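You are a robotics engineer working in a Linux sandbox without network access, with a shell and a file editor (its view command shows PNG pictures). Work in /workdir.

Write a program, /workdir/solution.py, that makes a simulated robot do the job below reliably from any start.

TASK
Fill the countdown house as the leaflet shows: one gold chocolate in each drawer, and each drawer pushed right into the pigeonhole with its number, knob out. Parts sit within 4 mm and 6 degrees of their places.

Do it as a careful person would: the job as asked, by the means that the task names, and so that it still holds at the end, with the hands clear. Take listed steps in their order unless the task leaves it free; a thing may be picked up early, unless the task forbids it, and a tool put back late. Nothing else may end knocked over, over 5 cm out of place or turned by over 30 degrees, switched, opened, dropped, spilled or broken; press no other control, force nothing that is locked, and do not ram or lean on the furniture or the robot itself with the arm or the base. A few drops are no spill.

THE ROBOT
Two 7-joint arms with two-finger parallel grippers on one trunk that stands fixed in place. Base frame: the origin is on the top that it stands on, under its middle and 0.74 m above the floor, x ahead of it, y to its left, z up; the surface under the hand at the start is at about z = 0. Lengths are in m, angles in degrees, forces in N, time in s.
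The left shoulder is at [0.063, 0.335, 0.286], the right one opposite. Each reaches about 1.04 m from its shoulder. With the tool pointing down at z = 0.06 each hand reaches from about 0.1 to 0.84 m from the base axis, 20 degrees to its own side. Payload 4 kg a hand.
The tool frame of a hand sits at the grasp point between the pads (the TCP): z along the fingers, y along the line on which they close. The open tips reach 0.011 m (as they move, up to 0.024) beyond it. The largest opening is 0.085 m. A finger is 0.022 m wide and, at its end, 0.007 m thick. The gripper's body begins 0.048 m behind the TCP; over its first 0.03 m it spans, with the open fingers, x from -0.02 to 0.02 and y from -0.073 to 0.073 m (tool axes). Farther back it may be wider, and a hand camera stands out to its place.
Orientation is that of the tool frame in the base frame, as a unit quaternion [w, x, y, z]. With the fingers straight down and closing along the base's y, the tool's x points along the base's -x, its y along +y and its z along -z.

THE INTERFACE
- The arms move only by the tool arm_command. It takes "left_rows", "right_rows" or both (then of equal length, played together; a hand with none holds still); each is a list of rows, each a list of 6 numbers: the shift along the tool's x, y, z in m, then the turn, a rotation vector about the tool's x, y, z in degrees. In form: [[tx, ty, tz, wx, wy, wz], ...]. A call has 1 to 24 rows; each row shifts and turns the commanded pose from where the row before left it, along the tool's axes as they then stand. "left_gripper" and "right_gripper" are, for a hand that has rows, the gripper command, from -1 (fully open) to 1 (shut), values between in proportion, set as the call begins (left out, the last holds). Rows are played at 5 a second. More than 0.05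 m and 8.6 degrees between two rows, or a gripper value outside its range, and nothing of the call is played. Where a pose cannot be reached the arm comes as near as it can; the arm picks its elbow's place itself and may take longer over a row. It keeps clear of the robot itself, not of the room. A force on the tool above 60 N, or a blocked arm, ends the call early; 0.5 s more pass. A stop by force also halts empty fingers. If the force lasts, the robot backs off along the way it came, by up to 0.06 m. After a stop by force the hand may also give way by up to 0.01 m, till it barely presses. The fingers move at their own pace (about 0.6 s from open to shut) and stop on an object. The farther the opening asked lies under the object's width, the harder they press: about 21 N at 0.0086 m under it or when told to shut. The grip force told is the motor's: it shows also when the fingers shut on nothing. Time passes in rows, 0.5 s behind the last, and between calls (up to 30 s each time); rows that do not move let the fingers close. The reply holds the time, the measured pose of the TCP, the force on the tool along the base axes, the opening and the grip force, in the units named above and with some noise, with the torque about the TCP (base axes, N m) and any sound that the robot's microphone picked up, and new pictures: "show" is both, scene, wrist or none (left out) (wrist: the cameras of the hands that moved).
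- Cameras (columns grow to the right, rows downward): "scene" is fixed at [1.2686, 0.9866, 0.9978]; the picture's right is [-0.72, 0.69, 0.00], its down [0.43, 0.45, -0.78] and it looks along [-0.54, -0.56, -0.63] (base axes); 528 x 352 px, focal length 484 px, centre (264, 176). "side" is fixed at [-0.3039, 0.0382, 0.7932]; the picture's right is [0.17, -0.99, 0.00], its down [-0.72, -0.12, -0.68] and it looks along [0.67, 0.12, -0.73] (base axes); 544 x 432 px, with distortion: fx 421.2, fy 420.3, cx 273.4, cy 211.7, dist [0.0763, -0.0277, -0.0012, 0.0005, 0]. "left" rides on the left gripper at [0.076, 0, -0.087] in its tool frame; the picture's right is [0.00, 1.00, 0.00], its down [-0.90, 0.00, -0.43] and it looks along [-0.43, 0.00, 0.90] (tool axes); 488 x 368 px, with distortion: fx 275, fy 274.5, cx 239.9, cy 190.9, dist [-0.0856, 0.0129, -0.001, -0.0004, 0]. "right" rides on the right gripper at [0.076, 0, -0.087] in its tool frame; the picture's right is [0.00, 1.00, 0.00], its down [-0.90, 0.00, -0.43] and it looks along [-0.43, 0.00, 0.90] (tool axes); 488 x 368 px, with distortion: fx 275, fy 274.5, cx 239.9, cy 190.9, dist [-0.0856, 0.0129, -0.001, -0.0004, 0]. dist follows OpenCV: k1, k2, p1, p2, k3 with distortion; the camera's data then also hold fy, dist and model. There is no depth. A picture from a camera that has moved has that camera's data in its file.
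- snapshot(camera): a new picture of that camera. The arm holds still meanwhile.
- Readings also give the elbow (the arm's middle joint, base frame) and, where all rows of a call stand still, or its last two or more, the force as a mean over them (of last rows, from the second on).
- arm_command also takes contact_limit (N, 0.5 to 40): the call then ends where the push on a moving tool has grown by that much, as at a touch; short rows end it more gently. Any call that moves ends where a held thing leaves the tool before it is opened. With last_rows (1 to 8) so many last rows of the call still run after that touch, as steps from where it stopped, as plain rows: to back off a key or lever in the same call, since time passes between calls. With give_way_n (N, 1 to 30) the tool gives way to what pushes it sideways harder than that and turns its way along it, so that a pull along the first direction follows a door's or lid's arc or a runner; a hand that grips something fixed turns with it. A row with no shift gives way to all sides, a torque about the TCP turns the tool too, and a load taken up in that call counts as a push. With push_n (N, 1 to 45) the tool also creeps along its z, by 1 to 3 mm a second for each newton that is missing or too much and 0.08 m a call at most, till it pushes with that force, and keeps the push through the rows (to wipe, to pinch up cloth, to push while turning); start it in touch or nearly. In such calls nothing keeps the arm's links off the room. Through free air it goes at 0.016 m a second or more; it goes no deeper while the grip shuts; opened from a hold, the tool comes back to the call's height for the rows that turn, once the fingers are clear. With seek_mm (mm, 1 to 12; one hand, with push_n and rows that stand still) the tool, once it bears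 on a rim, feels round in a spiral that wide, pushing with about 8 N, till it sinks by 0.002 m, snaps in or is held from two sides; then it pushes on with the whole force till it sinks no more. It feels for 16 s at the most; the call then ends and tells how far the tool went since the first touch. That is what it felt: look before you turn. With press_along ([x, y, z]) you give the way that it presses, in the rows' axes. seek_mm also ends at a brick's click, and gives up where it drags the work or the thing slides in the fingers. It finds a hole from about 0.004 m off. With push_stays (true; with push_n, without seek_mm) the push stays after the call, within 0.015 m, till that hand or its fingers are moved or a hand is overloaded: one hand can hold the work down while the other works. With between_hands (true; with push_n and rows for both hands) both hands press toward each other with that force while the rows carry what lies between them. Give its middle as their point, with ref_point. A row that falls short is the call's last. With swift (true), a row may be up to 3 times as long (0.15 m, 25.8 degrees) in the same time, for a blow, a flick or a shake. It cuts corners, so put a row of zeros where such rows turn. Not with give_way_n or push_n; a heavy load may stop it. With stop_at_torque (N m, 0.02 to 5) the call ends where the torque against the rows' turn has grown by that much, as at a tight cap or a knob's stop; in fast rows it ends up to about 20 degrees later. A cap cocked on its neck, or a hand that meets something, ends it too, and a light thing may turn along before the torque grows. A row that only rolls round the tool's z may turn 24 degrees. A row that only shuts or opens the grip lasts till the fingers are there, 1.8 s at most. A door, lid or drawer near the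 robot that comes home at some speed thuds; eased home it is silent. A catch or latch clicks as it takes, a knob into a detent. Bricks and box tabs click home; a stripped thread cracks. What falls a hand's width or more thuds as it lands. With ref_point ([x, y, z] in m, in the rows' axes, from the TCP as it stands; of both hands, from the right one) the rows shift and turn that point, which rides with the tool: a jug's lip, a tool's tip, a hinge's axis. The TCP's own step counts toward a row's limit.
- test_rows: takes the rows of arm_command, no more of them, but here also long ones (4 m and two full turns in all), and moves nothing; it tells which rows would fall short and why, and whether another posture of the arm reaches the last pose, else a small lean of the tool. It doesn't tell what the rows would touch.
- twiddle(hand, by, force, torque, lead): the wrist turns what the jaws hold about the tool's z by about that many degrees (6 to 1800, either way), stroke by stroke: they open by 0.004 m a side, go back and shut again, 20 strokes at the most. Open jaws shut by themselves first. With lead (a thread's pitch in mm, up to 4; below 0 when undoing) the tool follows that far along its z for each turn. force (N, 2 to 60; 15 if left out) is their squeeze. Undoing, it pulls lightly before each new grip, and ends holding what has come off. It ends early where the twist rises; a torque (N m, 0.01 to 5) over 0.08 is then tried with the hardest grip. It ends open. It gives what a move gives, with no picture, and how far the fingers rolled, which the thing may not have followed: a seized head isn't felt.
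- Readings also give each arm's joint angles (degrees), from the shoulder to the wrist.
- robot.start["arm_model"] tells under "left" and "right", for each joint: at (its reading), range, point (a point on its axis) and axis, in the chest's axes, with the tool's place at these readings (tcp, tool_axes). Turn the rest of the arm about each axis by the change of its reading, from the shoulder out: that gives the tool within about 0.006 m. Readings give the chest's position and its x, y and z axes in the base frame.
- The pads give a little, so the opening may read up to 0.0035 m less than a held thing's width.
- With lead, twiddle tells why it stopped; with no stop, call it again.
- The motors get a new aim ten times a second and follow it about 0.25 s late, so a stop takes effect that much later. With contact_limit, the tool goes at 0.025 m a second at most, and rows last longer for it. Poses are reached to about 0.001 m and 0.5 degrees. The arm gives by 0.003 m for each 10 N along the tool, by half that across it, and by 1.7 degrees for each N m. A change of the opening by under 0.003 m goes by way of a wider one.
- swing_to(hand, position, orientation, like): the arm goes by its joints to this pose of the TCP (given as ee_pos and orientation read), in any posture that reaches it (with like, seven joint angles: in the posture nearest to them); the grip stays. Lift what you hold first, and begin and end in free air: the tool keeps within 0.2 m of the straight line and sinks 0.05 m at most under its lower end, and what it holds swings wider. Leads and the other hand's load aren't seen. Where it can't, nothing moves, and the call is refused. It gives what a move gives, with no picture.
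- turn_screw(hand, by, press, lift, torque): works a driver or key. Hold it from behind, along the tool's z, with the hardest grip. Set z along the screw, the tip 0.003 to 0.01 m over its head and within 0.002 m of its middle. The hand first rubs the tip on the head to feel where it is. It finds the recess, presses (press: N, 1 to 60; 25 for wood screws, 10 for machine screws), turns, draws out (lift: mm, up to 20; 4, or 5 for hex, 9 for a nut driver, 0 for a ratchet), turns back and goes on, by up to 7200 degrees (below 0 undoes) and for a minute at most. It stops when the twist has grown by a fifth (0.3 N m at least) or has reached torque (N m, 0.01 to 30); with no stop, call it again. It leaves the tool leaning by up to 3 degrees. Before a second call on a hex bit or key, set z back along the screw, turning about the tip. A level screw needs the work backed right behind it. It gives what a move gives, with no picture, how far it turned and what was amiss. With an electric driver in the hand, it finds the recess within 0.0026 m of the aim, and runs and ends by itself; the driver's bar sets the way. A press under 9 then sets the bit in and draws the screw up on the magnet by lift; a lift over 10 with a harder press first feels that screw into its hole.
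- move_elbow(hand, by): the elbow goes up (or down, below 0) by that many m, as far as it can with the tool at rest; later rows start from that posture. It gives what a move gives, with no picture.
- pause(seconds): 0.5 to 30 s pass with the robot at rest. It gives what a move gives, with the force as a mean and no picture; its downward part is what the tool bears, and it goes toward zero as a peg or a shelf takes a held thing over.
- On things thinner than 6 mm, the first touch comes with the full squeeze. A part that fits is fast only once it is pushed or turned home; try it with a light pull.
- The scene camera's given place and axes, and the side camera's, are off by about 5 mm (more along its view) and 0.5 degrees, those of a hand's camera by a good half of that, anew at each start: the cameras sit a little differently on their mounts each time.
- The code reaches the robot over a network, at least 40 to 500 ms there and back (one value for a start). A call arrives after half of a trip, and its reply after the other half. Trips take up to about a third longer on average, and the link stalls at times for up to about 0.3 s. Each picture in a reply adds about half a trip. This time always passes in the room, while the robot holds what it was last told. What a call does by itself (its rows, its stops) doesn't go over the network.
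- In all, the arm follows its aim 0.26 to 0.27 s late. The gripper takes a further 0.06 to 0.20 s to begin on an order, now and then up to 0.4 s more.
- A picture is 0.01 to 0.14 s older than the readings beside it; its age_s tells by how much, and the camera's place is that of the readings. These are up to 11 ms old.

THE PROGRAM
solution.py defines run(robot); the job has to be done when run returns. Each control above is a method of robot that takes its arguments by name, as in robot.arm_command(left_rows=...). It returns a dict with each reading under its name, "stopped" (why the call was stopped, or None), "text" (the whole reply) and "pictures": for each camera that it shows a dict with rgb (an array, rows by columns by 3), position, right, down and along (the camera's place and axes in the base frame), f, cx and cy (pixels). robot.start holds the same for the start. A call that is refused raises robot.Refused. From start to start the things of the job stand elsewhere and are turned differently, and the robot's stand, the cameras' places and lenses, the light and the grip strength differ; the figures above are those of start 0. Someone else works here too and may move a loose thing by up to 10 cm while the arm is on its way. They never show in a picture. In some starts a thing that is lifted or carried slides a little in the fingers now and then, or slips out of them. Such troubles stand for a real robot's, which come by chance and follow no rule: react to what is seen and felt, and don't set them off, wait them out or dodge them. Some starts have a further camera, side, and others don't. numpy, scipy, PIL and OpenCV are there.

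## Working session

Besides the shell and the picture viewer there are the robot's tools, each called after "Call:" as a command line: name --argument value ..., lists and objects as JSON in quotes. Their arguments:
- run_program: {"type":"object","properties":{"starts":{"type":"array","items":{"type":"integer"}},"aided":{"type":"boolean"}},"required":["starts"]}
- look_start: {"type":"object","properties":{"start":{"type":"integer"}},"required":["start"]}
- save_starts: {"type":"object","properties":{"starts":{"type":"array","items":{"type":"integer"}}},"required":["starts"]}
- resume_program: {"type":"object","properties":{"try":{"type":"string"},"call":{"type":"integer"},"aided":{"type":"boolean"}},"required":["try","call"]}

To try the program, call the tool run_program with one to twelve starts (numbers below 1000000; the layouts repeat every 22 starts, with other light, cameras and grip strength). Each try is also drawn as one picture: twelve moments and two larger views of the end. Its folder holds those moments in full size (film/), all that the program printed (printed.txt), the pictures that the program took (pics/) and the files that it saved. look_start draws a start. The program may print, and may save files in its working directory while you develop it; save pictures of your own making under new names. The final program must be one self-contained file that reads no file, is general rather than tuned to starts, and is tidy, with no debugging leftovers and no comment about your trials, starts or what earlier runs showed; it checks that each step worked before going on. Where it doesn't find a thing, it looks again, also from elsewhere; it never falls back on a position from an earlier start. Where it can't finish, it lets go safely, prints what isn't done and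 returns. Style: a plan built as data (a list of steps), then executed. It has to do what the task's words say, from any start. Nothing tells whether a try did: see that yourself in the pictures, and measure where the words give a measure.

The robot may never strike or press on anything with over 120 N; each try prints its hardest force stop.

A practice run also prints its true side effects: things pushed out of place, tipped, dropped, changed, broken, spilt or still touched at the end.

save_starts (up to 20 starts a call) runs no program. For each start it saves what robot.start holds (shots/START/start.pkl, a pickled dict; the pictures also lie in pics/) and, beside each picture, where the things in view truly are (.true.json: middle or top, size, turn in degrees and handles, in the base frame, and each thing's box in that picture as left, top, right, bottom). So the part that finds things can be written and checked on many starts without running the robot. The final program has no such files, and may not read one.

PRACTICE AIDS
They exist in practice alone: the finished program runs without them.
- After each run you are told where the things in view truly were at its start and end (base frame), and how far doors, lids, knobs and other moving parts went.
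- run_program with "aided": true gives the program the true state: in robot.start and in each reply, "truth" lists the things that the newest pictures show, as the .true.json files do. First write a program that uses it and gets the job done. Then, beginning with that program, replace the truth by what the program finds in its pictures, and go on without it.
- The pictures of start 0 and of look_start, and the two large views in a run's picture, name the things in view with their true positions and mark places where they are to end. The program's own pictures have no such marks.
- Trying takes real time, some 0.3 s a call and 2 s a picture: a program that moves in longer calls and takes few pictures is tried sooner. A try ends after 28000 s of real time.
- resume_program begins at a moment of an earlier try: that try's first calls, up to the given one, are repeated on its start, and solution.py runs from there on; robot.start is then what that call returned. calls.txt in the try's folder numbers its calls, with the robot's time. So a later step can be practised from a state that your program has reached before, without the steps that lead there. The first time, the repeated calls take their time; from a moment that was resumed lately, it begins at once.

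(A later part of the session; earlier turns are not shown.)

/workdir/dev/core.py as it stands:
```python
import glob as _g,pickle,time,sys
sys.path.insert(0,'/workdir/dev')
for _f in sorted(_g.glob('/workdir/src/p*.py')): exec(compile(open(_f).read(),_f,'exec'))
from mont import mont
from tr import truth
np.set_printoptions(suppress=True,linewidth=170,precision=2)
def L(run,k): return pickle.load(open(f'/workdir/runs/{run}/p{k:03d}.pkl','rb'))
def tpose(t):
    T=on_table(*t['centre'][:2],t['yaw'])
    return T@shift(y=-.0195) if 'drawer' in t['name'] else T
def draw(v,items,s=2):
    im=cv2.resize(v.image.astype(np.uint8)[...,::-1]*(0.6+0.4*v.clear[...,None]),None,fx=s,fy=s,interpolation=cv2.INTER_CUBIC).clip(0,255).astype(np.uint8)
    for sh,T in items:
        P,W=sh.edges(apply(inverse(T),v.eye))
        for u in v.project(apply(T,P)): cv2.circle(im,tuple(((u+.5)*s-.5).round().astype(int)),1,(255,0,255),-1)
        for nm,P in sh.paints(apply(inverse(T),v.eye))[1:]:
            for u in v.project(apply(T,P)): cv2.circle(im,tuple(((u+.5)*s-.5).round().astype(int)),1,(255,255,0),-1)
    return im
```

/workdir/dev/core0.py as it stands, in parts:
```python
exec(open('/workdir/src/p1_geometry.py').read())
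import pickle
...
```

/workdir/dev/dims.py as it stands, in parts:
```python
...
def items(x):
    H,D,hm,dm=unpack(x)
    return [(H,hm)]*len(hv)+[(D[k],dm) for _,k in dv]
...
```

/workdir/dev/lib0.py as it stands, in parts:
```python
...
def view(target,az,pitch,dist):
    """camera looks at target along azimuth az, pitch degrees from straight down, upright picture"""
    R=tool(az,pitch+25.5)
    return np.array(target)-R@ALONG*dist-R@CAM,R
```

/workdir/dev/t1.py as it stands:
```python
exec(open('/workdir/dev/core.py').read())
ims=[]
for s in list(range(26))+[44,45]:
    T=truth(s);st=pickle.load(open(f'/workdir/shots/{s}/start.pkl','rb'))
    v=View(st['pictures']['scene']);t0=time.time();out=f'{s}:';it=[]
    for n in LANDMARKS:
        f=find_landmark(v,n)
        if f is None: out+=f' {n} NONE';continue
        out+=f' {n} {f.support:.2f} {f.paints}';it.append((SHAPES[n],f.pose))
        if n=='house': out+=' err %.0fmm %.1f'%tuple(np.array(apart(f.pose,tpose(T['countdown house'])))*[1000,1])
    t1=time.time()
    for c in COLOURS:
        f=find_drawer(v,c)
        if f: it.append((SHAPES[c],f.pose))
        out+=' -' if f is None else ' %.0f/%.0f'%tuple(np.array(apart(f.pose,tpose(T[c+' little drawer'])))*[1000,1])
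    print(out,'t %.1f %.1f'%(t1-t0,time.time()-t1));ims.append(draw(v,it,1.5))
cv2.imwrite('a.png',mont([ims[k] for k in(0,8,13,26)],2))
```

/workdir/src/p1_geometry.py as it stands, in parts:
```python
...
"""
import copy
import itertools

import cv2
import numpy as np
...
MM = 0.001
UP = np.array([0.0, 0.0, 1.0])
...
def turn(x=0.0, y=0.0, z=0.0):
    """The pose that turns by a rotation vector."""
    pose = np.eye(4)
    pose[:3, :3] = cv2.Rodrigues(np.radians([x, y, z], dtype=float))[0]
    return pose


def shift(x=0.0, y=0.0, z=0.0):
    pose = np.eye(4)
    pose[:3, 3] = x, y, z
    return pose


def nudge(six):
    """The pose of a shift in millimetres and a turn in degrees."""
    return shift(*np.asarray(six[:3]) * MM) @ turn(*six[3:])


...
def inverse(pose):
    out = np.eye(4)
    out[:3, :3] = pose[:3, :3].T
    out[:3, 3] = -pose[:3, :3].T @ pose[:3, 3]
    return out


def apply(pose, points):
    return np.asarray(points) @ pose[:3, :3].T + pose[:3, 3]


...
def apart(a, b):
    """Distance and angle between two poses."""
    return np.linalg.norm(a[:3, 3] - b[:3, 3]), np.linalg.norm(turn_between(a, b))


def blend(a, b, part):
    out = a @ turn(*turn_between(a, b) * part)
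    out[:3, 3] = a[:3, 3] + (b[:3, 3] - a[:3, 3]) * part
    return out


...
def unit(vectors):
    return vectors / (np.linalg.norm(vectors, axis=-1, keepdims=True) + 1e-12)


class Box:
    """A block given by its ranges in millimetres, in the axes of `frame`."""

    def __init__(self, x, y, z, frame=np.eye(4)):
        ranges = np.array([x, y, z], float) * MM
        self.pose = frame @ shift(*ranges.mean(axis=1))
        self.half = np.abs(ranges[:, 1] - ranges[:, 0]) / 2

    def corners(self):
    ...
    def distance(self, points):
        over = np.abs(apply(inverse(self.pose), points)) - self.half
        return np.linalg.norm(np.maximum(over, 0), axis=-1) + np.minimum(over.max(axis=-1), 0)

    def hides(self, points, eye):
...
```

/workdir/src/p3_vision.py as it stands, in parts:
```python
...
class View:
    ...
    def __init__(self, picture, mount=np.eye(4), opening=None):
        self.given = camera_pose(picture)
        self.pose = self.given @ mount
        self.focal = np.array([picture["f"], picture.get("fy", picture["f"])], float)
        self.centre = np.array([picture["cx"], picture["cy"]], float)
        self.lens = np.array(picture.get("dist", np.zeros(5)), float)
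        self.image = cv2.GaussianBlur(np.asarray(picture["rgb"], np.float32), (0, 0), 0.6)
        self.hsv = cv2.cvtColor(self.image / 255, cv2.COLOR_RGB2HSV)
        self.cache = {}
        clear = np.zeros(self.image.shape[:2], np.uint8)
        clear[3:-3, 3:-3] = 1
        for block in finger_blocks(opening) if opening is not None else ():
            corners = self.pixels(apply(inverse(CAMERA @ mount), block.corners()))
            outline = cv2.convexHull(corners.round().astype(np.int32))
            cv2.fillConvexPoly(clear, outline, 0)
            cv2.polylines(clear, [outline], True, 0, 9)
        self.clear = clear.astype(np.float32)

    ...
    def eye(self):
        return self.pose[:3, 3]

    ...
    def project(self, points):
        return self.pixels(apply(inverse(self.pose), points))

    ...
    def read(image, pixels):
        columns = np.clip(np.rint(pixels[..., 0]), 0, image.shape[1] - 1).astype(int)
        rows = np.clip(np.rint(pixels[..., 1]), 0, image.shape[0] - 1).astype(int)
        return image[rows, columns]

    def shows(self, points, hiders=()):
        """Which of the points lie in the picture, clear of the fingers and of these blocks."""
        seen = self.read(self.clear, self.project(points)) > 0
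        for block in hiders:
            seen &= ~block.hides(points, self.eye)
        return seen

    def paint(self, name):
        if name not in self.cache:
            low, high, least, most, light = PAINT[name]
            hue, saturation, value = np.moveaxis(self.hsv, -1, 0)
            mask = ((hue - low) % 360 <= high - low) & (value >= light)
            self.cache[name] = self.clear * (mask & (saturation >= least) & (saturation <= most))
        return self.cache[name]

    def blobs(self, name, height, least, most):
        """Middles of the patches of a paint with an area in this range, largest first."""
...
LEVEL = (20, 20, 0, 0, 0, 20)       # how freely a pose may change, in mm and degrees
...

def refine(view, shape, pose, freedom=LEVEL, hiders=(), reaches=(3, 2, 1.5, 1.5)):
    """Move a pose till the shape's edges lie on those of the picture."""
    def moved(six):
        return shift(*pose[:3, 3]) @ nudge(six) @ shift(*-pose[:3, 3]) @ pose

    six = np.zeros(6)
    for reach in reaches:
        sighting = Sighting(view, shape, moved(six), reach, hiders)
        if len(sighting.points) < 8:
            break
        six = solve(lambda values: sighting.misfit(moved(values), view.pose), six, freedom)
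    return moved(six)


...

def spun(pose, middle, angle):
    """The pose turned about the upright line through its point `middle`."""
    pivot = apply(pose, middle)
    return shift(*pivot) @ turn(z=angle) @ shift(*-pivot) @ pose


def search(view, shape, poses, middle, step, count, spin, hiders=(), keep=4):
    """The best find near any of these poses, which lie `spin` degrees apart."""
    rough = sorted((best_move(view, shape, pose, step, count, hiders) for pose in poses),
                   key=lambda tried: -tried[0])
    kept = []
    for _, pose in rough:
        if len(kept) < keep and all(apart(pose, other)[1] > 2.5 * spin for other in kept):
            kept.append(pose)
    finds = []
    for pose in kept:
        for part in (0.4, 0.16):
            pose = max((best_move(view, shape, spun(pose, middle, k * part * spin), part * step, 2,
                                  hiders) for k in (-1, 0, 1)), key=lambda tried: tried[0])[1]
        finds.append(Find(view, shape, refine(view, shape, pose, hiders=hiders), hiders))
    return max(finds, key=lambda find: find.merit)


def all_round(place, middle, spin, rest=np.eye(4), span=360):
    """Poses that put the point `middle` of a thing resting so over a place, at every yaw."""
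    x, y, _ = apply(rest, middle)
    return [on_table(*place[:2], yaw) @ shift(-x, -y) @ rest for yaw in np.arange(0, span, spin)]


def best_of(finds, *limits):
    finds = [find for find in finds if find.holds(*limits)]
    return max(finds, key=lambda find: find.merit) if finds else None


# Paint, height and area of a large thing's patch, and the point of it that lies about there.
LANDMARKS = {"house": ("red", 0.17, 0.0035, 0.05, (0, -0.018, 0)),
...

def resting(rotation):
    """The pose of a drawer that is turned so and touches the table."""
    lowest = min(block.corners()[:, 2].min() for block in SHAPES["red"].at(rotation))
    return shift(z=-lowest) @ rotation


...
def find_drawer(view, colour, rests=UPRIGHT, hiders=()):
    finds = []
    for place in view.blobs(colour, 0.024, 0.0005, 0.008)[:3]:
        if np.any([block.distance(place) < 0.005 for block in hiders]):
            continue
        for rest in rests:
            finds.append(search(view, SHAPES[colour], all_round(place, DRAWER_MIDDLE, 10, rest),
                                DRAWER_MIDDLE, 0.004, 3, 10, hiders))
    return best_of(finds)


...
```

```bash
cd /workdir && python3 - <<'E'
import re
s=open('src/p1_geometry.py').read()
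s=s[:s.index('class Box:')]
s=s.replace('import copy\nimport itertools\n','import itertools\nfrom dataclasses import dataclass, replace\n')
s+='''def raised(pose, height):
    return shift(z=height) @ pose


def spun(pose, middle, angle):
    """The pose turned about the upright line through its point `middle`."""
    pivot = apply(pose, middle)
    return shift(*pivot) @ turn(z=angle) @ shift(*-pivot) @ pose


def between(poses, stride=0.04, angle=8.0):
    """Poses in small steps along straight lines through these, without the first."""
    steps = []
    for a, b in zip(poses, poses[1:]):
        count = int(np.ceil(max(*np.divide(apart(a, b), (stride, angle)), 1e-6)))
        steps += [blend(a, b, (k + 1) / count) for k in range(count)]
    return steps


class Blocks:
    """Boxes, each with its pose and its half sizes."""

    def __init__(self, poses=np.zeros((0, 4, 4)), halves=np.zeros((0, 3))):
        self.poses, self.halves = poses, halves

    def __add__(self, other):
        return Blocks(np.vstack([self.poses, other.poses]), np.vstack([self.halves, other.halves]))

    def at(self, poses):
        """These boxes moved to a pose, or to each of several."""
        poses = np.reshape(poses, (-1, 1, 4, 4))
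        return Blocks((poses @ self.poses).reshape(-1, 4, 4), np.tile(self.halves, (len(poses), 1)))

    def grown(self, margin):
        return Blocks(self.poses, self.halves + margin)

    def corners(self):
        local = self.halves[:, None] * list(itertools.product((-1, 1), repeat=3))
        return local @ self.poses[:, :3, :3].transpose(0, 2, 1) + self.poses[:, None, :3, 3]

    def local(self, points):
        return (np.reshape(points, (1, -1, 3)) - self.poses[:, None, :3, 3]) @ self.poses[:, :3, :3]

    def contain(self, points):
        return (np.abs(self.local(points)) <= self.halves[:, None]).all(axis=2).any(axis=0)

    def hide(self, points, eye):
        """Which of the points lie behind or in a box, seen from `eye`."""
        start, half = self.local(eye), self.halves[:, None] - 0.1 * MM
        way = self.local(points) - start
        way[np.abs(way) < 1e-9] = 1e-9
        one, two = (-half - start) / way, (half - start) / way
        enter, leave = np.minimum(one, two).max(axis=2), np.maximum(one, two).min(axis=2)
        return ((enter < leave) & (enter < 1) & (leave > 0)).any(axis=0)

    def gap(self, other, far=0.03):
        """The least gap between these boxes and the others, up to `far`; below 0 they overlap."""
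        over = np.abs(other.local(self.poses[:, :3, 3])) - other.halves[:, None]
        j, i = np.nonzero(over.max(axis=2) < np.linalg.norm(self.halves, axis=1) + far)
        a, b = self.poses[i, :3, :3], other.poses[j, :3, :3]
        faces = [turned.transpose(0, 2, 1) for turned in (a, b)]
        crossed = np.cross(faces[0][:, :, None], faces[1][:, None]).reshape(-1, 9, 3)
        axes = unit(np.concatenate(faces + [crossed + 1e-6], axis=1))
        offset = (other.poses[j] - self.poses[i])[:, :3, 3:]
        gaps = (np.abs(axes @ offset) - np.abs(axes @ a) @ self.halves[i, :, None]
                - np.abs(axes @ b) @ other.halves[j, :, None])
        return gaps.max(axis=1).min(initial=far)


def boxes(*ranges, frame=np.eye(4)):
    """Blocks from their x, y and z ranges in millimetres, in the axes of `frame`."""
    ranges = np.array(ranges, float) * MM
    return Blocks(np.array([frame @ shift(*middle) for middle in ranges.mean(axis=2)]),
                  np.ptp(ranges, axis=2) / 2)


def rod(a, b, radius):
    """A square block round the line from a to b."""
    along = unit(np.subtract(b, a))
    across = unit(np.cross(along, (0.1, 0.9, 0.2)))
    pose = shift(*np.add(a, b) / 2)
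    pose[:3, :3] = np.array([across, np.cross(along, across), along]).T
    return Blocks(pose[None], np.array([[radius, radius, np.linalg.norm(np.subtract(b, a)) / 2]]))


NOTHING = Blocks()


'''
open('src/p1_geometry.py','w').write(s)
E
cat > src/p2_things.py <<'E'
# ---------------------------------------------------------------- the things

# The leaflet's order, which is that of the numbers on drawers and pigeonholes.
COLOURS = ("red", "orange", "yellow", "green", "teal", "blue", "purple", "pink")

# Hue from, hue to, least and most saturation, least brightness.
PAINT = {
    "red": (-7, 12, 0.38, 1, 0.10), "orange": (14, 30, 0.55, 1, 0.15),
    "yellow": (37, 62, 0.48, 1, 0.15), "green": (92, 142, 0.36, 1, 0.06),
    "teal": (156, 196, 0.30, 1, 0.06), "blue": (206, 240, 0.30, 1, 0.07),
    "purple": (252, 304, 0.26, 1, 0.06), "pink": (-42, -2, 0.20, 0.68, 0.22),
    "gold": (27, 54, 0.50, 1, 0.12), "wood": (18, 46, 0.24, 0.80, 0.18),
    "navy": (205, 250, 0.15, 1, 0.04), "white": (-180, 180, 0, 0.22, 0.50),
    "table": (66, 160, 0.10, 0.34, 0.20),
}


def chain(*corners):
    return list(zip(corners, corners[1:]))


def mirrored(edges):
    return list(edges) + [tuple((-x, y, z) for x, y, z in edge) for edge in edges]


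def grid(xs, ys, zs, frame=np.eye(4)):
    return apply(frame, np.array(list(itertools.product(xs, ys, zs)), float) * MM)


class Shape:
    """A thing's blocks, points along its edges, and points of known paint on its surface."""

    def __init__(self, blocks, edges, spacing, painted):
        self.blocks, self.painted = blocks, painted
        points, ways = [], []
        for a, b in np.array(edges, float) * MM:
            count = max(1, int(np.linalg.norm(b - a) / (spacing * MM)))
            points += [a + (b - a) * (k + 1) / (count + 1) for k in range(count)]
            ways += [unit(b - a)] * count
        self.points, self.ways = np.array(points), np.array(ways)

    def edges(self, eye):
        """The edge points that show from `eye`, and the directions of their edges."""
        seen = ~self.blocks.hide(self.points, eye)
        return self.points[seen], self.ways[seen]

    def paints(self, eye):
        return [(paint, points[~self.blocks.hide(points, eye)]) for paint, points in self.painted]


class Chocolate(Shape):
    """A cylinder with a dome: its only edge is its outline."""

    RADIUS, SHOULDER, HEIGHT = 12 * MM, 11.5 * MM, 21 * MM

    def __init__(self):
        ring = np.array([apply(turn(z=a), (9 * MM, 0, 11 * MM)) for a in range(0, 360, 30)])
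        self.painted = [("gold", ring)]
        self.blocks = sum((boxes(((-11.1, 11.1), (-4.6, 4.6), (0, 21)), frame=turn(z=a))
                           for a in range(0, 180, 45)), NOTHING)

    def edges(self, eye):
        ray = unit(UP * self.SHOULDER - eye)
        across = unit(np.cross(ray, (1.0, 0.01, 0.0)))
        angles = np.radians(np.arange(0, 360, 10))[:, None]
        outward = np.cos(angles) * across + np.sin(angles) * np.cross(ray, across)
        axes = np.array([self.RADIUS, self.RADIUS, self.HEIGHT - self.SHOULDER])
        dome = unit(outward * axes) * axes + UP * self.SHOULDER
        foot = unit(outward * (1, 1, 0)) * self.RADIUS
        return np.where(outward[:, 2:] >= 0, dome, foot), np.cross(ray, outward)

    def paints(self, eye):
        return self.painted


# A drawer's origin is the middle of its front's lower edge.
DRAWER_WIDTH, DRAWER_LENGTH, DRAWER_RIM, DRAWER_FLOOR = 50 * MM, 57 * MM, 38 * MM, 3 * MM
DRAWER_MIDDLE = np.array([0, 28.5, 19]) * MM
DRAWER_HULL = boxes(((-25, 25), (0, 57), (0, 38)))
KNOB_WIDTH, KNOB_HEIGHT = 14 * MM, 15 * MM


def drawer_shape(colour):
    blocks = boxes(((-25, 25), (0, 3), (0, 42)), ((-25, 25), (54, 57), (0, 38)),
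                   ((-25, -22), (0, 57), (0, 38)), ((22, 25), (0, 57), (0, 38)),
                   ((-25, 25), (0, 57), (0, 3)), ((-6.5, 6.5), (-18, 0), (8.5, 21.5)))
    edges = [((-25, y, z), (25, y, z)) for y, z in ((0, 42), (0, 0), (57, 38), (57, 0))]
    edges += [((-22, y, z), (22, y, z)) for y, z in ((3, 42), (54, 38), (54, 3))]
    edges += mirrored(chain((25, 5, 38), (25, 57, 38), (25, 57, 0), (25, 0, 0), (25, 0, 42))
                      + [((22, 5, 38), (22, 54, 38))])
    body = np.vstack([grid((-23.5, 23.5), (8, 22, 36, 50), (38,)),
                      grid((-15, 0, 15), (1.5,), (42,)), grid((-15, 0, 15), (55.5,), (38,)),
                      grid((-25, -22, 22, 25), (9, 29, 48), (9, 30)),
                      grid((-17, 17), (0, 3, 54, 57), (9, 30)),
                      grid((-17, 17), (9, 29, 48), (0,))])
    knob = np.vstack([grid((-3, 3), (-10, -14), (8.5, 21.5)), grid((-3, 3), (-18,), (12, 18)),
                      grid((-6.5, 6.5), (-10, -14), (12, 18))])
    return Shape(blocks, edges, 5, [(colour, body), ("wood", knob)])


# The house's origin is the middle of its plinth's underside.
HOUSE_FRONT, HOLE_PITCH, HOLE_FLOORS, HOLE_HEIGHT = -50.5, 58, (85, 35), 45


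def pigeonhole(colour):
    """Where a drawer sits in the house when it is right in."""
    row, column = divmod(COLOURS.index(colour), 4)
    return shift((column - 1.5) * HOLE_PITCH * MM, HOUSE_FRONT * MM, HOLE_FLOORS[row] * MM)


def house_shape():
    front, back, ridge, slope = HOUSE_FRONT, 15, 218, 0.63
    blocks = boxes(((-133, 133), (front - 1, 53), (0, 35)),
                   ((-118.5, 118.5), (front, back), (80, 85)),
                   ((-118.5, 118.5), (front, back), (130, 135)),
                   ((-118.5, 118.5), (back - 5, back), (35, 135)),
                   ((-80, 80), (front, back), (135, 160)), ((-40, 40), (front, back), (160, 186)))
    edges, roof = [], []
    for wall in np.arange(-2, 3) * HOLE_PITCH:
        blocks += boxes(((wall - 2.5, wall + 2.5), (front, back), (35, 130)))
        edges += [((wall + side, front, z + 2), (wall + side, front, z + HOLE_HEIGHT))
                  for side in (-2.7, 2.7) for z in HOLE_FLOORS]
    for middle in (np.arange(4) - 1.5) * HOLE_PITCH:
        edges += [((middle - 27, front, z), (middle + 27, front, z)) for z in (80, 85, 130, 135)]
    for side in (-1, 1):
        frame = shift(z=ridge * MM) @ turn(y=side * np.degrees(np.arctan(slope)))
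        blocks += boxes(((0, side * 157), (front - 3, back + 3), (-5, 0)), frame=frame)
        roof.append(grid(side * np.linspace(10, 147, 7), (front + 4, -17, back - 4), (0,), frame))
    eaves = ridge - 133 * slope
    edges += mirrored(chain((0, front - 3, ridge), (133, front - 3, eaves), (133, back + 3, eaves),
                            (0, back + 3, ridge))
                      + [((0, front - 3, ridge - 6), (130, front - 3, ridge - 6 - 130 * slope))]
                      + chain((0, front - 1, 0), (133, front - 1, 0), (133, front - 1, 35),
                              (133, 53, 35), (0, 53, 35)))
    wood = np.vstack([grid(np.linspace(-120, 120, 7), (front - 1, 53), (10, 25)),
                      grid(np.linspace(-120, 120, 7), (30, 45), (35,)),
                      grid((-133, 133), (-35, 0, 35), (10, 25)),
                      grid((-118.5, 118.5), (-35, 0), (55, 100))])
    gable = np.vstack([grid((-75, 75), (front,), (141, 150)), grid((-45, 45), (front,), (160,)),
                       grid((-20, 20), (front,), (183,))])
    return Shape(blocks, edges, 9, [("red", np.vstack(roof)), ("wood", wood), ("navy", gable)])


def leaflet_shape():
    """A card that leans back on a foot; its origin is the middle of its lower edge."""
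    lean = turn(x=-30)
    corners = grid((-210, 210), (0,), (0, 297), lean)[[0, 1, 3, 2, 0]] / MM
    margin = np.vstack([grid((-204, 204), (0,), np.linspace(15, 285, 10), lean),
                        grid(np.linspace(-190, 190, 10), (0,), (4, 292), lean)])
    plan = grid(np.linspace(105, 185, 5), (0,), (25, 35), lean)
    blocks = (boxes(((-210, 210), (0, 25), (12, 297)), frame=lean)
              + boxes(((-210, 210), (20, 184), (0, 25)), ((-210, 210), (90, 184), (0, 140))))
    return Shape(blocks, chain(*corners), 15, [("white", margin), ("red", plan)])


TRAY_FLOOR = 4 * MM
CHOCOLATE = Chocolate()
SHAPES = {colour: drawer_shape(colour) for colour in COLOURS}
SHAPES.update(house=house_shape(), leaflet=leaflet_shape(), chocolate=CHOCOLATE)

# The hand, in its tool frame.
CAMERA = shift(0.076, 0, -0.0866) @ turn(y=-25.5) @ turn(z=90)
HAND_BODY = boxes(((-58, -30), (-24, 24), (-120, -79)), ((64, 100), (-17, 17), (-114, -80)),
                  ((30, 82), (-48, 48), (-170, -138)), ((-38, 38), (-38, 38), (-170, -92)))


def fingertip(opening):
    """How far the fingertips reach beyond the tool point."""
    return np.sqrt(0.057 ** 2 - (opening / 2 - 0.005) ** 2) - 0.0326


def fingers(opening):
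    tip, pad = fingertip(opening) / MM, opening / 2 / MM
    ranges = [((-11, 11), (pad, pad + 7), (tip - 37, tip)),
              ((-7.5, 7.5), (pad + 7, pad + 13), (tip - 37, tip - 6)),
              ((-14, 14), (pad, pad + 17), (tip - 50, tip - 37)),
              ((-15, 15), (pad / 2, pad + 31), (tip - 62, tip - 43)),
              ((-18, 18), (0, pad / 2 + 52), (-56, -44)),
              ((-20, 20), (0, pad / 4 + 63), (-92, -56))]
    return boxes(*[(x, np.multiply(side, y), z) for x, y, z in ranges for side in (-1, 1)])


E
python3 - <<'E'
s=open('/workdir/src/p3_vision.py').read()
def rep(a,b):
    global s
    assert s.count(a)==1,(a,s.count(a))
    s=s.replace(a,b)
rep('''        for block in finger_blocks(opening) if opening is not None else ():
            corners = self.pixels(apply(inverse(CAMERA @ mount), block.corners()))
            outline = cv2.convexHull(corners.round().astype(np.int32))
''','''        for corners in fingers(opening).corners() if opening is not None else ():
            pixels = self.pixels(apply(inverse(CAMERA @ mount), corners))
            outline = cv2.convexHull(pixels.round().astype(np.int32))
''')
rep('''    def shows(self, points, hiders=()):''','''    def shows(self, points, hiders=NOTHING):''')
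rep('''        seen = self.read(self.clear, self.project(points)) > 0
        for block in hiders:
            seen &= ~block.hides(points, self.eye)
        return seen
''','''        return (self.read(self.clear, self.project(points)) > 0) & ~hiders.hide(points, self.eye)
''')
rep('''            self.cache[name] = self.clear * (mask & (saturation >= least) & (saturation <= most))
''','''            allowed = self.clear - self.paint("table") if name == "white" else self.clear
            self.cache[name] = allowed * (mask & (saturation >= least) & (saturation <= most))
''')
s=s.replace('hiders=()','hiders=NOTHING')
rep('''        for block in hiders:
            points = points[~block.hides(points, view.eye)]
''','''        points = points[~hiders.hide(points, view.eye)]
''')
rep(s[s.index('def spun('):s.index('def search(')],'')
rep(s[s.index('def refine('):s.index('    six = np.zeros(6)')],'''def refine(view, shape, pose, hiders=NOTHING, freedom=LEVEL, pivot=None, reaches=(3, 2, 1.5, 1.5)):
    """Move a pose, in the axes of `pivot`, till the shape's edges lie on those of the picture."""
    pivot = shift(*pose[:3, 3]) if pivot is None else pivot

    def moved(six):
        return pivot @ nudge(six) @ inverse(pivot) @ pose

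''')
rep('refine(view, shape, pose, hiders=hiders)','refine(view, shape, pose, hiders)')
rep(s[s.index('# Paint, height and area'):s.index('def resting(')],'''# The height and area of a large thing's red patch, and the point of the thing below it.
LANDMARKS = {"house": (0.17, 0.0035, 0.05, (0, -0.018, 0)),
             "leaflet": (0.03, 0.0008, 0.008, (0.145, 0.018, 0))}


def find_landmark(view, name, hiders=NOTHING):
    height, least, most, middle = LANDMARKS[name]
    finds = [search(view, SHAPES[name], all_round(place, middle, 6), middle, 0.011, 6, 6, hiders)
             for place in view.blobs("red", height, least, most)[:4]]
    return best_of(finds, 0.5, 0.45)


''')
rep('''    lowest = min(block.corners()[:, 2].min() for block in SHAPES["red"].at(rotation))
    return shift(z=-lowest) @ rotation
''','''    return raised(rotation, -SHAPES["red"].blocks.at(rotation).corners()[..., 2].min())
''')
rep('''        if np.any([block.distance(place) < 0.005 for block in hiders]):
            continue
''','''        if hiders.hide(place, view.eye)[0]:
            continue
''')
open('/workdir/src/p3_vision.py','w').write(s)
E
cd dev && sed -i 's/find_landmark(v,n)/find_landmark(v,n)/; s/out+=f. {n} {f.support:.2f} {f.paints}.;/out+=f" {n} {f.support:.2f} {f.paints}"+(" %.0f"%(yaw_of(f.pose)%360) if n=="leaflet" else "");/; s/(0,8,13,26)/(0,11,13,26)/' t1.py && python3 t1.py
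```

```text
0: house 0.84 [0.73 0.94 0.6 ] err 13mm 1.3 leaflet 1.00 [0.99 0.95] 179 11/2 9/1 12/2 8/2 9/2 11/1 8/1 12/1 t 1.0 1.1
1: house 0.87 [0.99 0.87 0.71] err 16mm 0.6 leaflet 0.82 [0.99 0.76] 135 14/3 14/1 14/1 11/0 14/0 14/1 13/2 12/1 t 0.8 1.3
2: house 0.88 [0.85 0.62 0.04] err 10mm 0.0 leaflet 0.81 [0.99 0.95] 114 5/0 - 11/0 6/1 60/179 7/1 6/2 5/0 t 0.8 1.3
3: house 0.97 [0.97 0.84 0.04] err 2mm 0.0 leaflet 0.98 [0.96 0.95] 123 2/2 2/1 0/5 4/1 2/1 3/0 3/1 4/0 t 0.7 1.4
4: house 0.90 [0.99 0.8  0.04] err 18mm 0.5 leaflet 0.88 [0.99 0.95] 130 19/2 16/4 19/3 14/3 18/2 18/2 15/3 15/1 t 0.7 1.0
5: house 0.85 [0.97 0.98 0.49] err 8mm 0.1 leaflet 0.80 [0.94 0.95] 143 8/0 6/1 9/1 6/1 7/1 6/2 7/1 - t 1.0 1.3
6: house 0.90 [0.99 0.91 0.04] err 4mm 0.6 leaflet 0.69 [0.99 0.58] 118 4/1 3/1 5/7 2/1 4/2 4/2 2/1 3/1 t 0.8 1.2
7: house 0.86 [0.99 0.64 0.6 ] err 13mm 1.5 leaflet 0.94 [0.99 0.95] 139 9/2 11/2 11/2 7/0 64/179 10/2 7/3 9/1 t 0.7 1.0
8: house 0.88 [0.96 0.94 0.93] err 8mm 0.8 leaflet 0.81 [0.74 0.95] 128 6/3 37/85 3/0 3/0 5/1 7/1 5/1 7/1 t 0.6 1.1
9: house 0.93 [0.8  0.73 0.06] err 3mm 0.2 leaflet 0.87 [0.86 0.95] 116 3/2 3/3 4/2 4/3 4/1 3/2 3/1 2/1 t 0.7 1.0
10: house 0.90 [0.97 0.66 0.06] err 4mm 0.5 leaflet 0.80 [0.94 0.95] 126 5/1 3/2 6/2 4/0 5/3 5/2 3/2 6/2 t 0.7 1.1
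11: house 0.94 [0.99 0.91 0.04] err 6mm 0.3 leaflet 0.66 [0.84 0.95] 89 5/1 6/2 5/2 52/177 4/1 5/0 4/1 7/2 t 0.8 1.1
12: house 0.85 [0.99 0.73 0.04] err 6mm 0.5 leaflet 0.74 [0.94 0.85] 135 7/3 63/174 7/2 7/1 10/3 8/3 8/3 6/1 t 1.0 1.2
13: house 0.83 [0.8  0.94 0.6 ] err 16mm 0.4 leaflet 0.92 [0.92 0.95] 86 16/1 15/0 42/180 16/1 15/0 15/1 15/2 16/1 t 0.9 1.1
14: house 0.84 [0.97 0.98 0.49] err 9mm 0.3 leaflet 0.94 [0.86 0.95] 136 10/3 7/1 7/1 8/0 8/0 9/1 8/0 9/3 t 0.8 1.3
15: house 0.91 [0.97 0.98 0.71] err 9mm 0.4 leaflet 0.91 [0.9  0.76] 152 11/0 12/0 13/2 12/0 11/0 12/1 12/1 - t 0.9 1.2
16: house 0.91 [0.92 0.94 0.04] err 10mm 0.2 leaflet 0.94 [0.99 0.76] 183 9/3 12/5 10/2 7/3 10/0 10/0 11/4 10/1 t 0.9 1.2
17: house 0.92 [0.99 0.98 0.04] err 15mm 0.7 leaflet 0.84 [0.89 0.85] 136 13/3 11/0 14/2 11/2 15/2 13/1 11/2 11/1 t 0.7 1.2
18: house 0.82 [0.97 0.91 0.04] err 2mm 0.5 leaflet 0.88 [0.99 0.85] 124 1/2 2/2 4/1 3/1 3/2 1/1 2/1 2/1 t 0.7 1.3
19: house 0.94 [0.94 0.37 0.4 ] err 32mm 179.2 leaflet 0.78 [0.94 0.95] 149 13/1 11/2 9/1 11/0 10/1 11/2 10/1 10/1 t 0.6 0.9
20: house 0.87 [0.99 0.98 0.4 ] err 12mm 0.2 leaflet 0.78 [0.93 0.95] 120 11/0 - 11/2 11/2 49/179 11/0 10/1 11/2 t 0.6 0.9
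21: house 0.82 [0.96 0.98 0.04] err 10mm 0.3 leaflet 0.73 [0.99 0.95] 130 10/5 7/4 8/4 8/2 9/0 10/3 7/3 8/0 t 0.6 1.1
22: house 0.82 [0.87 0.69 0.04] err 28mm 0.8 leaflet 0.96 [0.99 0.95] 178 13/3 17/0 24/1 11/2 18/3 17/1 15/1 14/3 t 0.7 1.1
23: house 0.87 [0.89 0.98 0.6 ] err 15mm 0.2 leaflet 0.89 [0.74 0.95] 137 17/2 15/2 15/0 17/0 20/6 17/4 15/0 26/91 t 0.6 1.1
24: house 0.85 [0.85 0.98 0.04] err 17mm 0.4 leaflet 0.95 [0.91 0.95] 116 11/1 11/3 13/2 8/4 12/0 10/0 8/1 9/1 t 1.2 1.1
25: house 0.93 [0.97 0.87 0.04] err 11mm 0.1 leaflet 0.80 [0.96 0.95] 122 12/0 10/0 12/4 12/1 11/0 12/1 12/2 12/1 t 0.8 1.3
44: house 0.71 [0.99 0.89 0.4 ] err 7mm 0.1 leaflet 0.82 [0.94 0.95] 180 6/1 - - 7/0 50/179 7/2 6/3 7/1 t 0.7 0.9
45: house 0.86 [0.99 0.98 0.27] err 6mm 0.7 leaflet 0.77 [0.79 0.76] 136 9/0 10/5 5/1 9/0 8/2 8/0 8/3 13/6 t 0.7 1.1
```

```bash
cd /workdir/dev && python3 - <<'E'
import pickle,numpy as np
np.set_printoptions(suppress=True,linewidth=170,precision=3)
for s in (0,13,44):
    st=pickle.load(open(f'../shots/{s}/start.pkl','rb'))
    if s==0: print({k:(v if k not in('pictures','arm_model','text') else '..') for k,v in st.items()});print(st['arm_model'].keys())
    for h in('left','right'):
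        m=st['arm_model'][h]
        if s==0:
            print(np.c_[m['at'],m['range'],m['point'],m['axis']],m['tcp'],m['tool_axes'])
        else: print(s,h,m['at'],m['point'][0],m['point'][1],m['axis'][1],st[h+'_ee_pos'],st['chest position'],list(st['pictures']))
E
grep -n "stopp\|Stopp" ../runs/004_start1/printed.txt | head -5; cat ../runs/004_start1/calls.txt | tail -12 | cut -c1-250; ls ../runs/004_start1 ../runs/004_start1/pics | head -50
```

```text
{'stopped': None, 'text': '..', 'time_s': 0.0, 'left_ee_pos': [0.4181, 0.4579, 0.3355], 'left_orientation': [0.0, 0.0, 1.0, 0.0], 'left_force': [-0.3, -0.4, -0.3], 'left_moment': [-0.04, -0.01, -0.01], 'left_opening': 0.0853, 'left_grip_force': 0.0, 'left_joint angles': [27.7, 13.8, 60.9, 92.0, -12.2, 81.4, -145.7], 'left_elbow': [0.1575, 0.2885, 0.6916], 'right_ee_pos': [0.3759, -0.0106, 0.3368], 'right_orientation': [0.0, 0.0, 1.0, 0.0], 'right_force': [-0.1, 0.1, -0.2], 'right_moment': [0.01, -0.03, -0.05], 'right_opening': 0.0852, 'right_grip_force': 0.0, 'right_joint angles': [45.4, 19.0, 0.4, 77.8, -0.1, 83.2, 135.0], 'right_elbow': [0.1585, -0.2372, 0.6857], 'chest position': [0.0001, -0.0001, 0.2859], 'chest axes': [[1.0, -0.0004, 0.0], [0.0004, 1.0, 0.0], [0.0, 0.0, 1.0]], 'pictures': '..', 'arm_model': '..'}
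dict_keys(['left', 'right'])
[[  27.75  -175.     175.       0.06     0.33    -0.128    0.       0.      -1.   ]
 [  13.76  -126.     126.       0.062    0.335    0.       0.466    0.885    0.   ]
 [  60.93  -175.     175.       0.11     0.317    0.204    0.21    -0.111    0.971]
 [  91.97     2.     145.       0.157    0.288    0.407   -0.525    0.825    0.208]
 [ -12.16  -175.     175.       0.331    0.4      0.375    0.817    0.557   -0.149]
 [  81.44  -117.     117.       0.418    0.458    0.359   -0.564    0.826   -0.   ]
 [-145.67  -175.     175.       0.418    0.458    0.192    0.      -0.      -1.   ]] [0.4178, 0.4581, 0.0498] [[-1.0, 0.0004, -0.0001], [0.0004, 1.0, -0.0003], [0.0001, -0.0003, -1.0]]
[[  45.42  -175.     175.       0.06    -0.33    -0.128    0.       0.       1.   ]
 [  19.02  -126.     126.       0.064   -0.334    0.      -0.712    0.702    0.   ]
 [   0.41  -175.     175.       0.117   -0.289    0.199   -0.229   -0.232   -0.945]
 [  77.77     2.     145.       0.16    -0.236    0.398   -0.708    0.707   -0.002]
 [  -0.14  -175.     175.       0.302   -0.085    0.373   -0.702   -0.702    0.118]
 [  83.2   -117.     117.       0.376   -0.011    0.361   -0.707    0.707    0.   ]
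 [ 134.96  -175.     175.       0.376   -0.011    0.193   -0.      -0.       1.   ]] [0.376, -0.0104, 0.0511] [[-1.0, 0.0004, -0.0001], [0.0004, 1.0, 0.0002], [0.0001, 0.0002, -1.0]]
13 left [-23.1, 20.69, -45.27, 85.29, 14.77, 80.16, 157.14] [0.06, 0.33, -0.1283] [0.0579, 0.3349, 0.0] [-0.3924, 0.9198, 0.0] [0.4732, 0.2673, 0.3195] [-0.0, -0.0001, 0.2858] ['scene', 'right', 'left', 'side']
13 right [-25.26, 17.36, -60.45, 88.77, 15.17, 82.65, 144.01] [0.06, -0.33, -0.1283] [0.0577, -0.3349, 0.0] [0.4267, 0.9044, 0.0] [0.414, -0.2, 0.3416] [-0.0, -0.0001, 0.2858] ['scene', 'right', 'left', 'side']
44 left [32.55, 19.69, 71.09, 80.05, -18.61, 93.07, -143.55] [0.06, 0.33, -0.1283] [0.0629, 0.3345, 0.0] [0.5381, 0.8429, 0.0] [0.4467, 0.4403, 0.3857] [0.0002, 0.0, 0.2856] ['scene', 'right', 'left', 'side']
44 right [31.0, 26.86, -10.95, 61.54, 4.93, 92.01, 139.36] [0.06, -0.33, -0.1283] [0.0628, -0.3346, 0.0] [-0.515, 0.8572, 0.0] [0.4589, -0.0279, 0.3637] [0.0002, 0.0, 0.2856] ['scene', 'right', 'left', 'side']
26:right t 43.8 err [  0.7  85.7 -41.9] [0. 0. 0.] q [ 90.1 -45.9  62.4 143.4 -59.8 -11.7  79.7] F [-0.6, 0.3, 0.1] open 0.0854 0.1 stopped in row 2 (right hand): the arm was blocked (upper arm on something outside); the commanded pose is now the measured one
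29:right t 46.1 err [125.7 194.6 -78.2] [ 36.71 -58.93  23.94] q [ 93.7 -45.6  62.  141.1 -58.8 -11.6  78.3] F [0.8, -0.5, -0.9] open 0.0854 0.0 stopped (right hand): the arm was blocked (upper arm on something outside); the commanded pose is now the measured one
71:left t 68.1 err [39.9 30.5  0.4] [0.1  0.01 0.13] q [ 10.9  52.5 -19.6  97.  -36.5  65.1 140.6] F [0.4, -0.3, 0.1] open 0.0145 30.4 stopped in row 2 (left hand): the force on the tool changed by as much as was asked; the commanded pose now lies on the row's line, as far along as the tool got
94:stopped in row 2 (left hand): the force on the tool changed by as much as was asked; the commanded pose now lies on the row's line, as far along as the tool got
95:left t 69.5 err [53.6 41.1  1.4] [-0.05 -0.04  0.09] q [ 11.   52.5 -19.7  97.  -36.5  65.1 140.6] F [0.5, 0.0, -0.8] open 0.0145 30.6 stopped in row 3 (left hand): the force on the tool changed by as much as was asked; the commanded pose now lies on the row's line, as far along as the tool got
45 66.2 s snapshot
46 67.0 s arm_command
47 67.1 s snapshot
48 68.1 s arm_command
49 68.2 s snapshot
50 69.5 s arm_command
51 69.6 s snapshot
52 69.8 s snapshot
53 69.9 s snapshot
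54 70.9 s arm_command
55 71.7 s arm_command
56 71.8 s snapshot
../runs/004_start1:
calls.txt
film
film.png
p000.pkl
p001.pkl
p002.pkl
p003.pkl
p004.pkl
p005.pkl
p006.pkl
p007.pkl
p008.pkl
p009.pkl
p010.pkl
p011.pkl
p012.pkl
p013.pkl
p014.pkl
p015.pkl
p016.pkl
p017.pkl
p018.pkl
p019.pkl
p020.pkl
p021.pkl
p022.pkl
p023.pkl
pics
printed.txt
solution.py

../runs/004_start1/pics:
000_left.json
000_left.png
000_right.json
000_right.png
000_scene.json
000_scene.png
000_side.json
000_side.png
003_right.json
003_right.png
005_right.json
005_right.png
011_right.json
011_right.png
013_right.json
013_right.png
015_right.json
```

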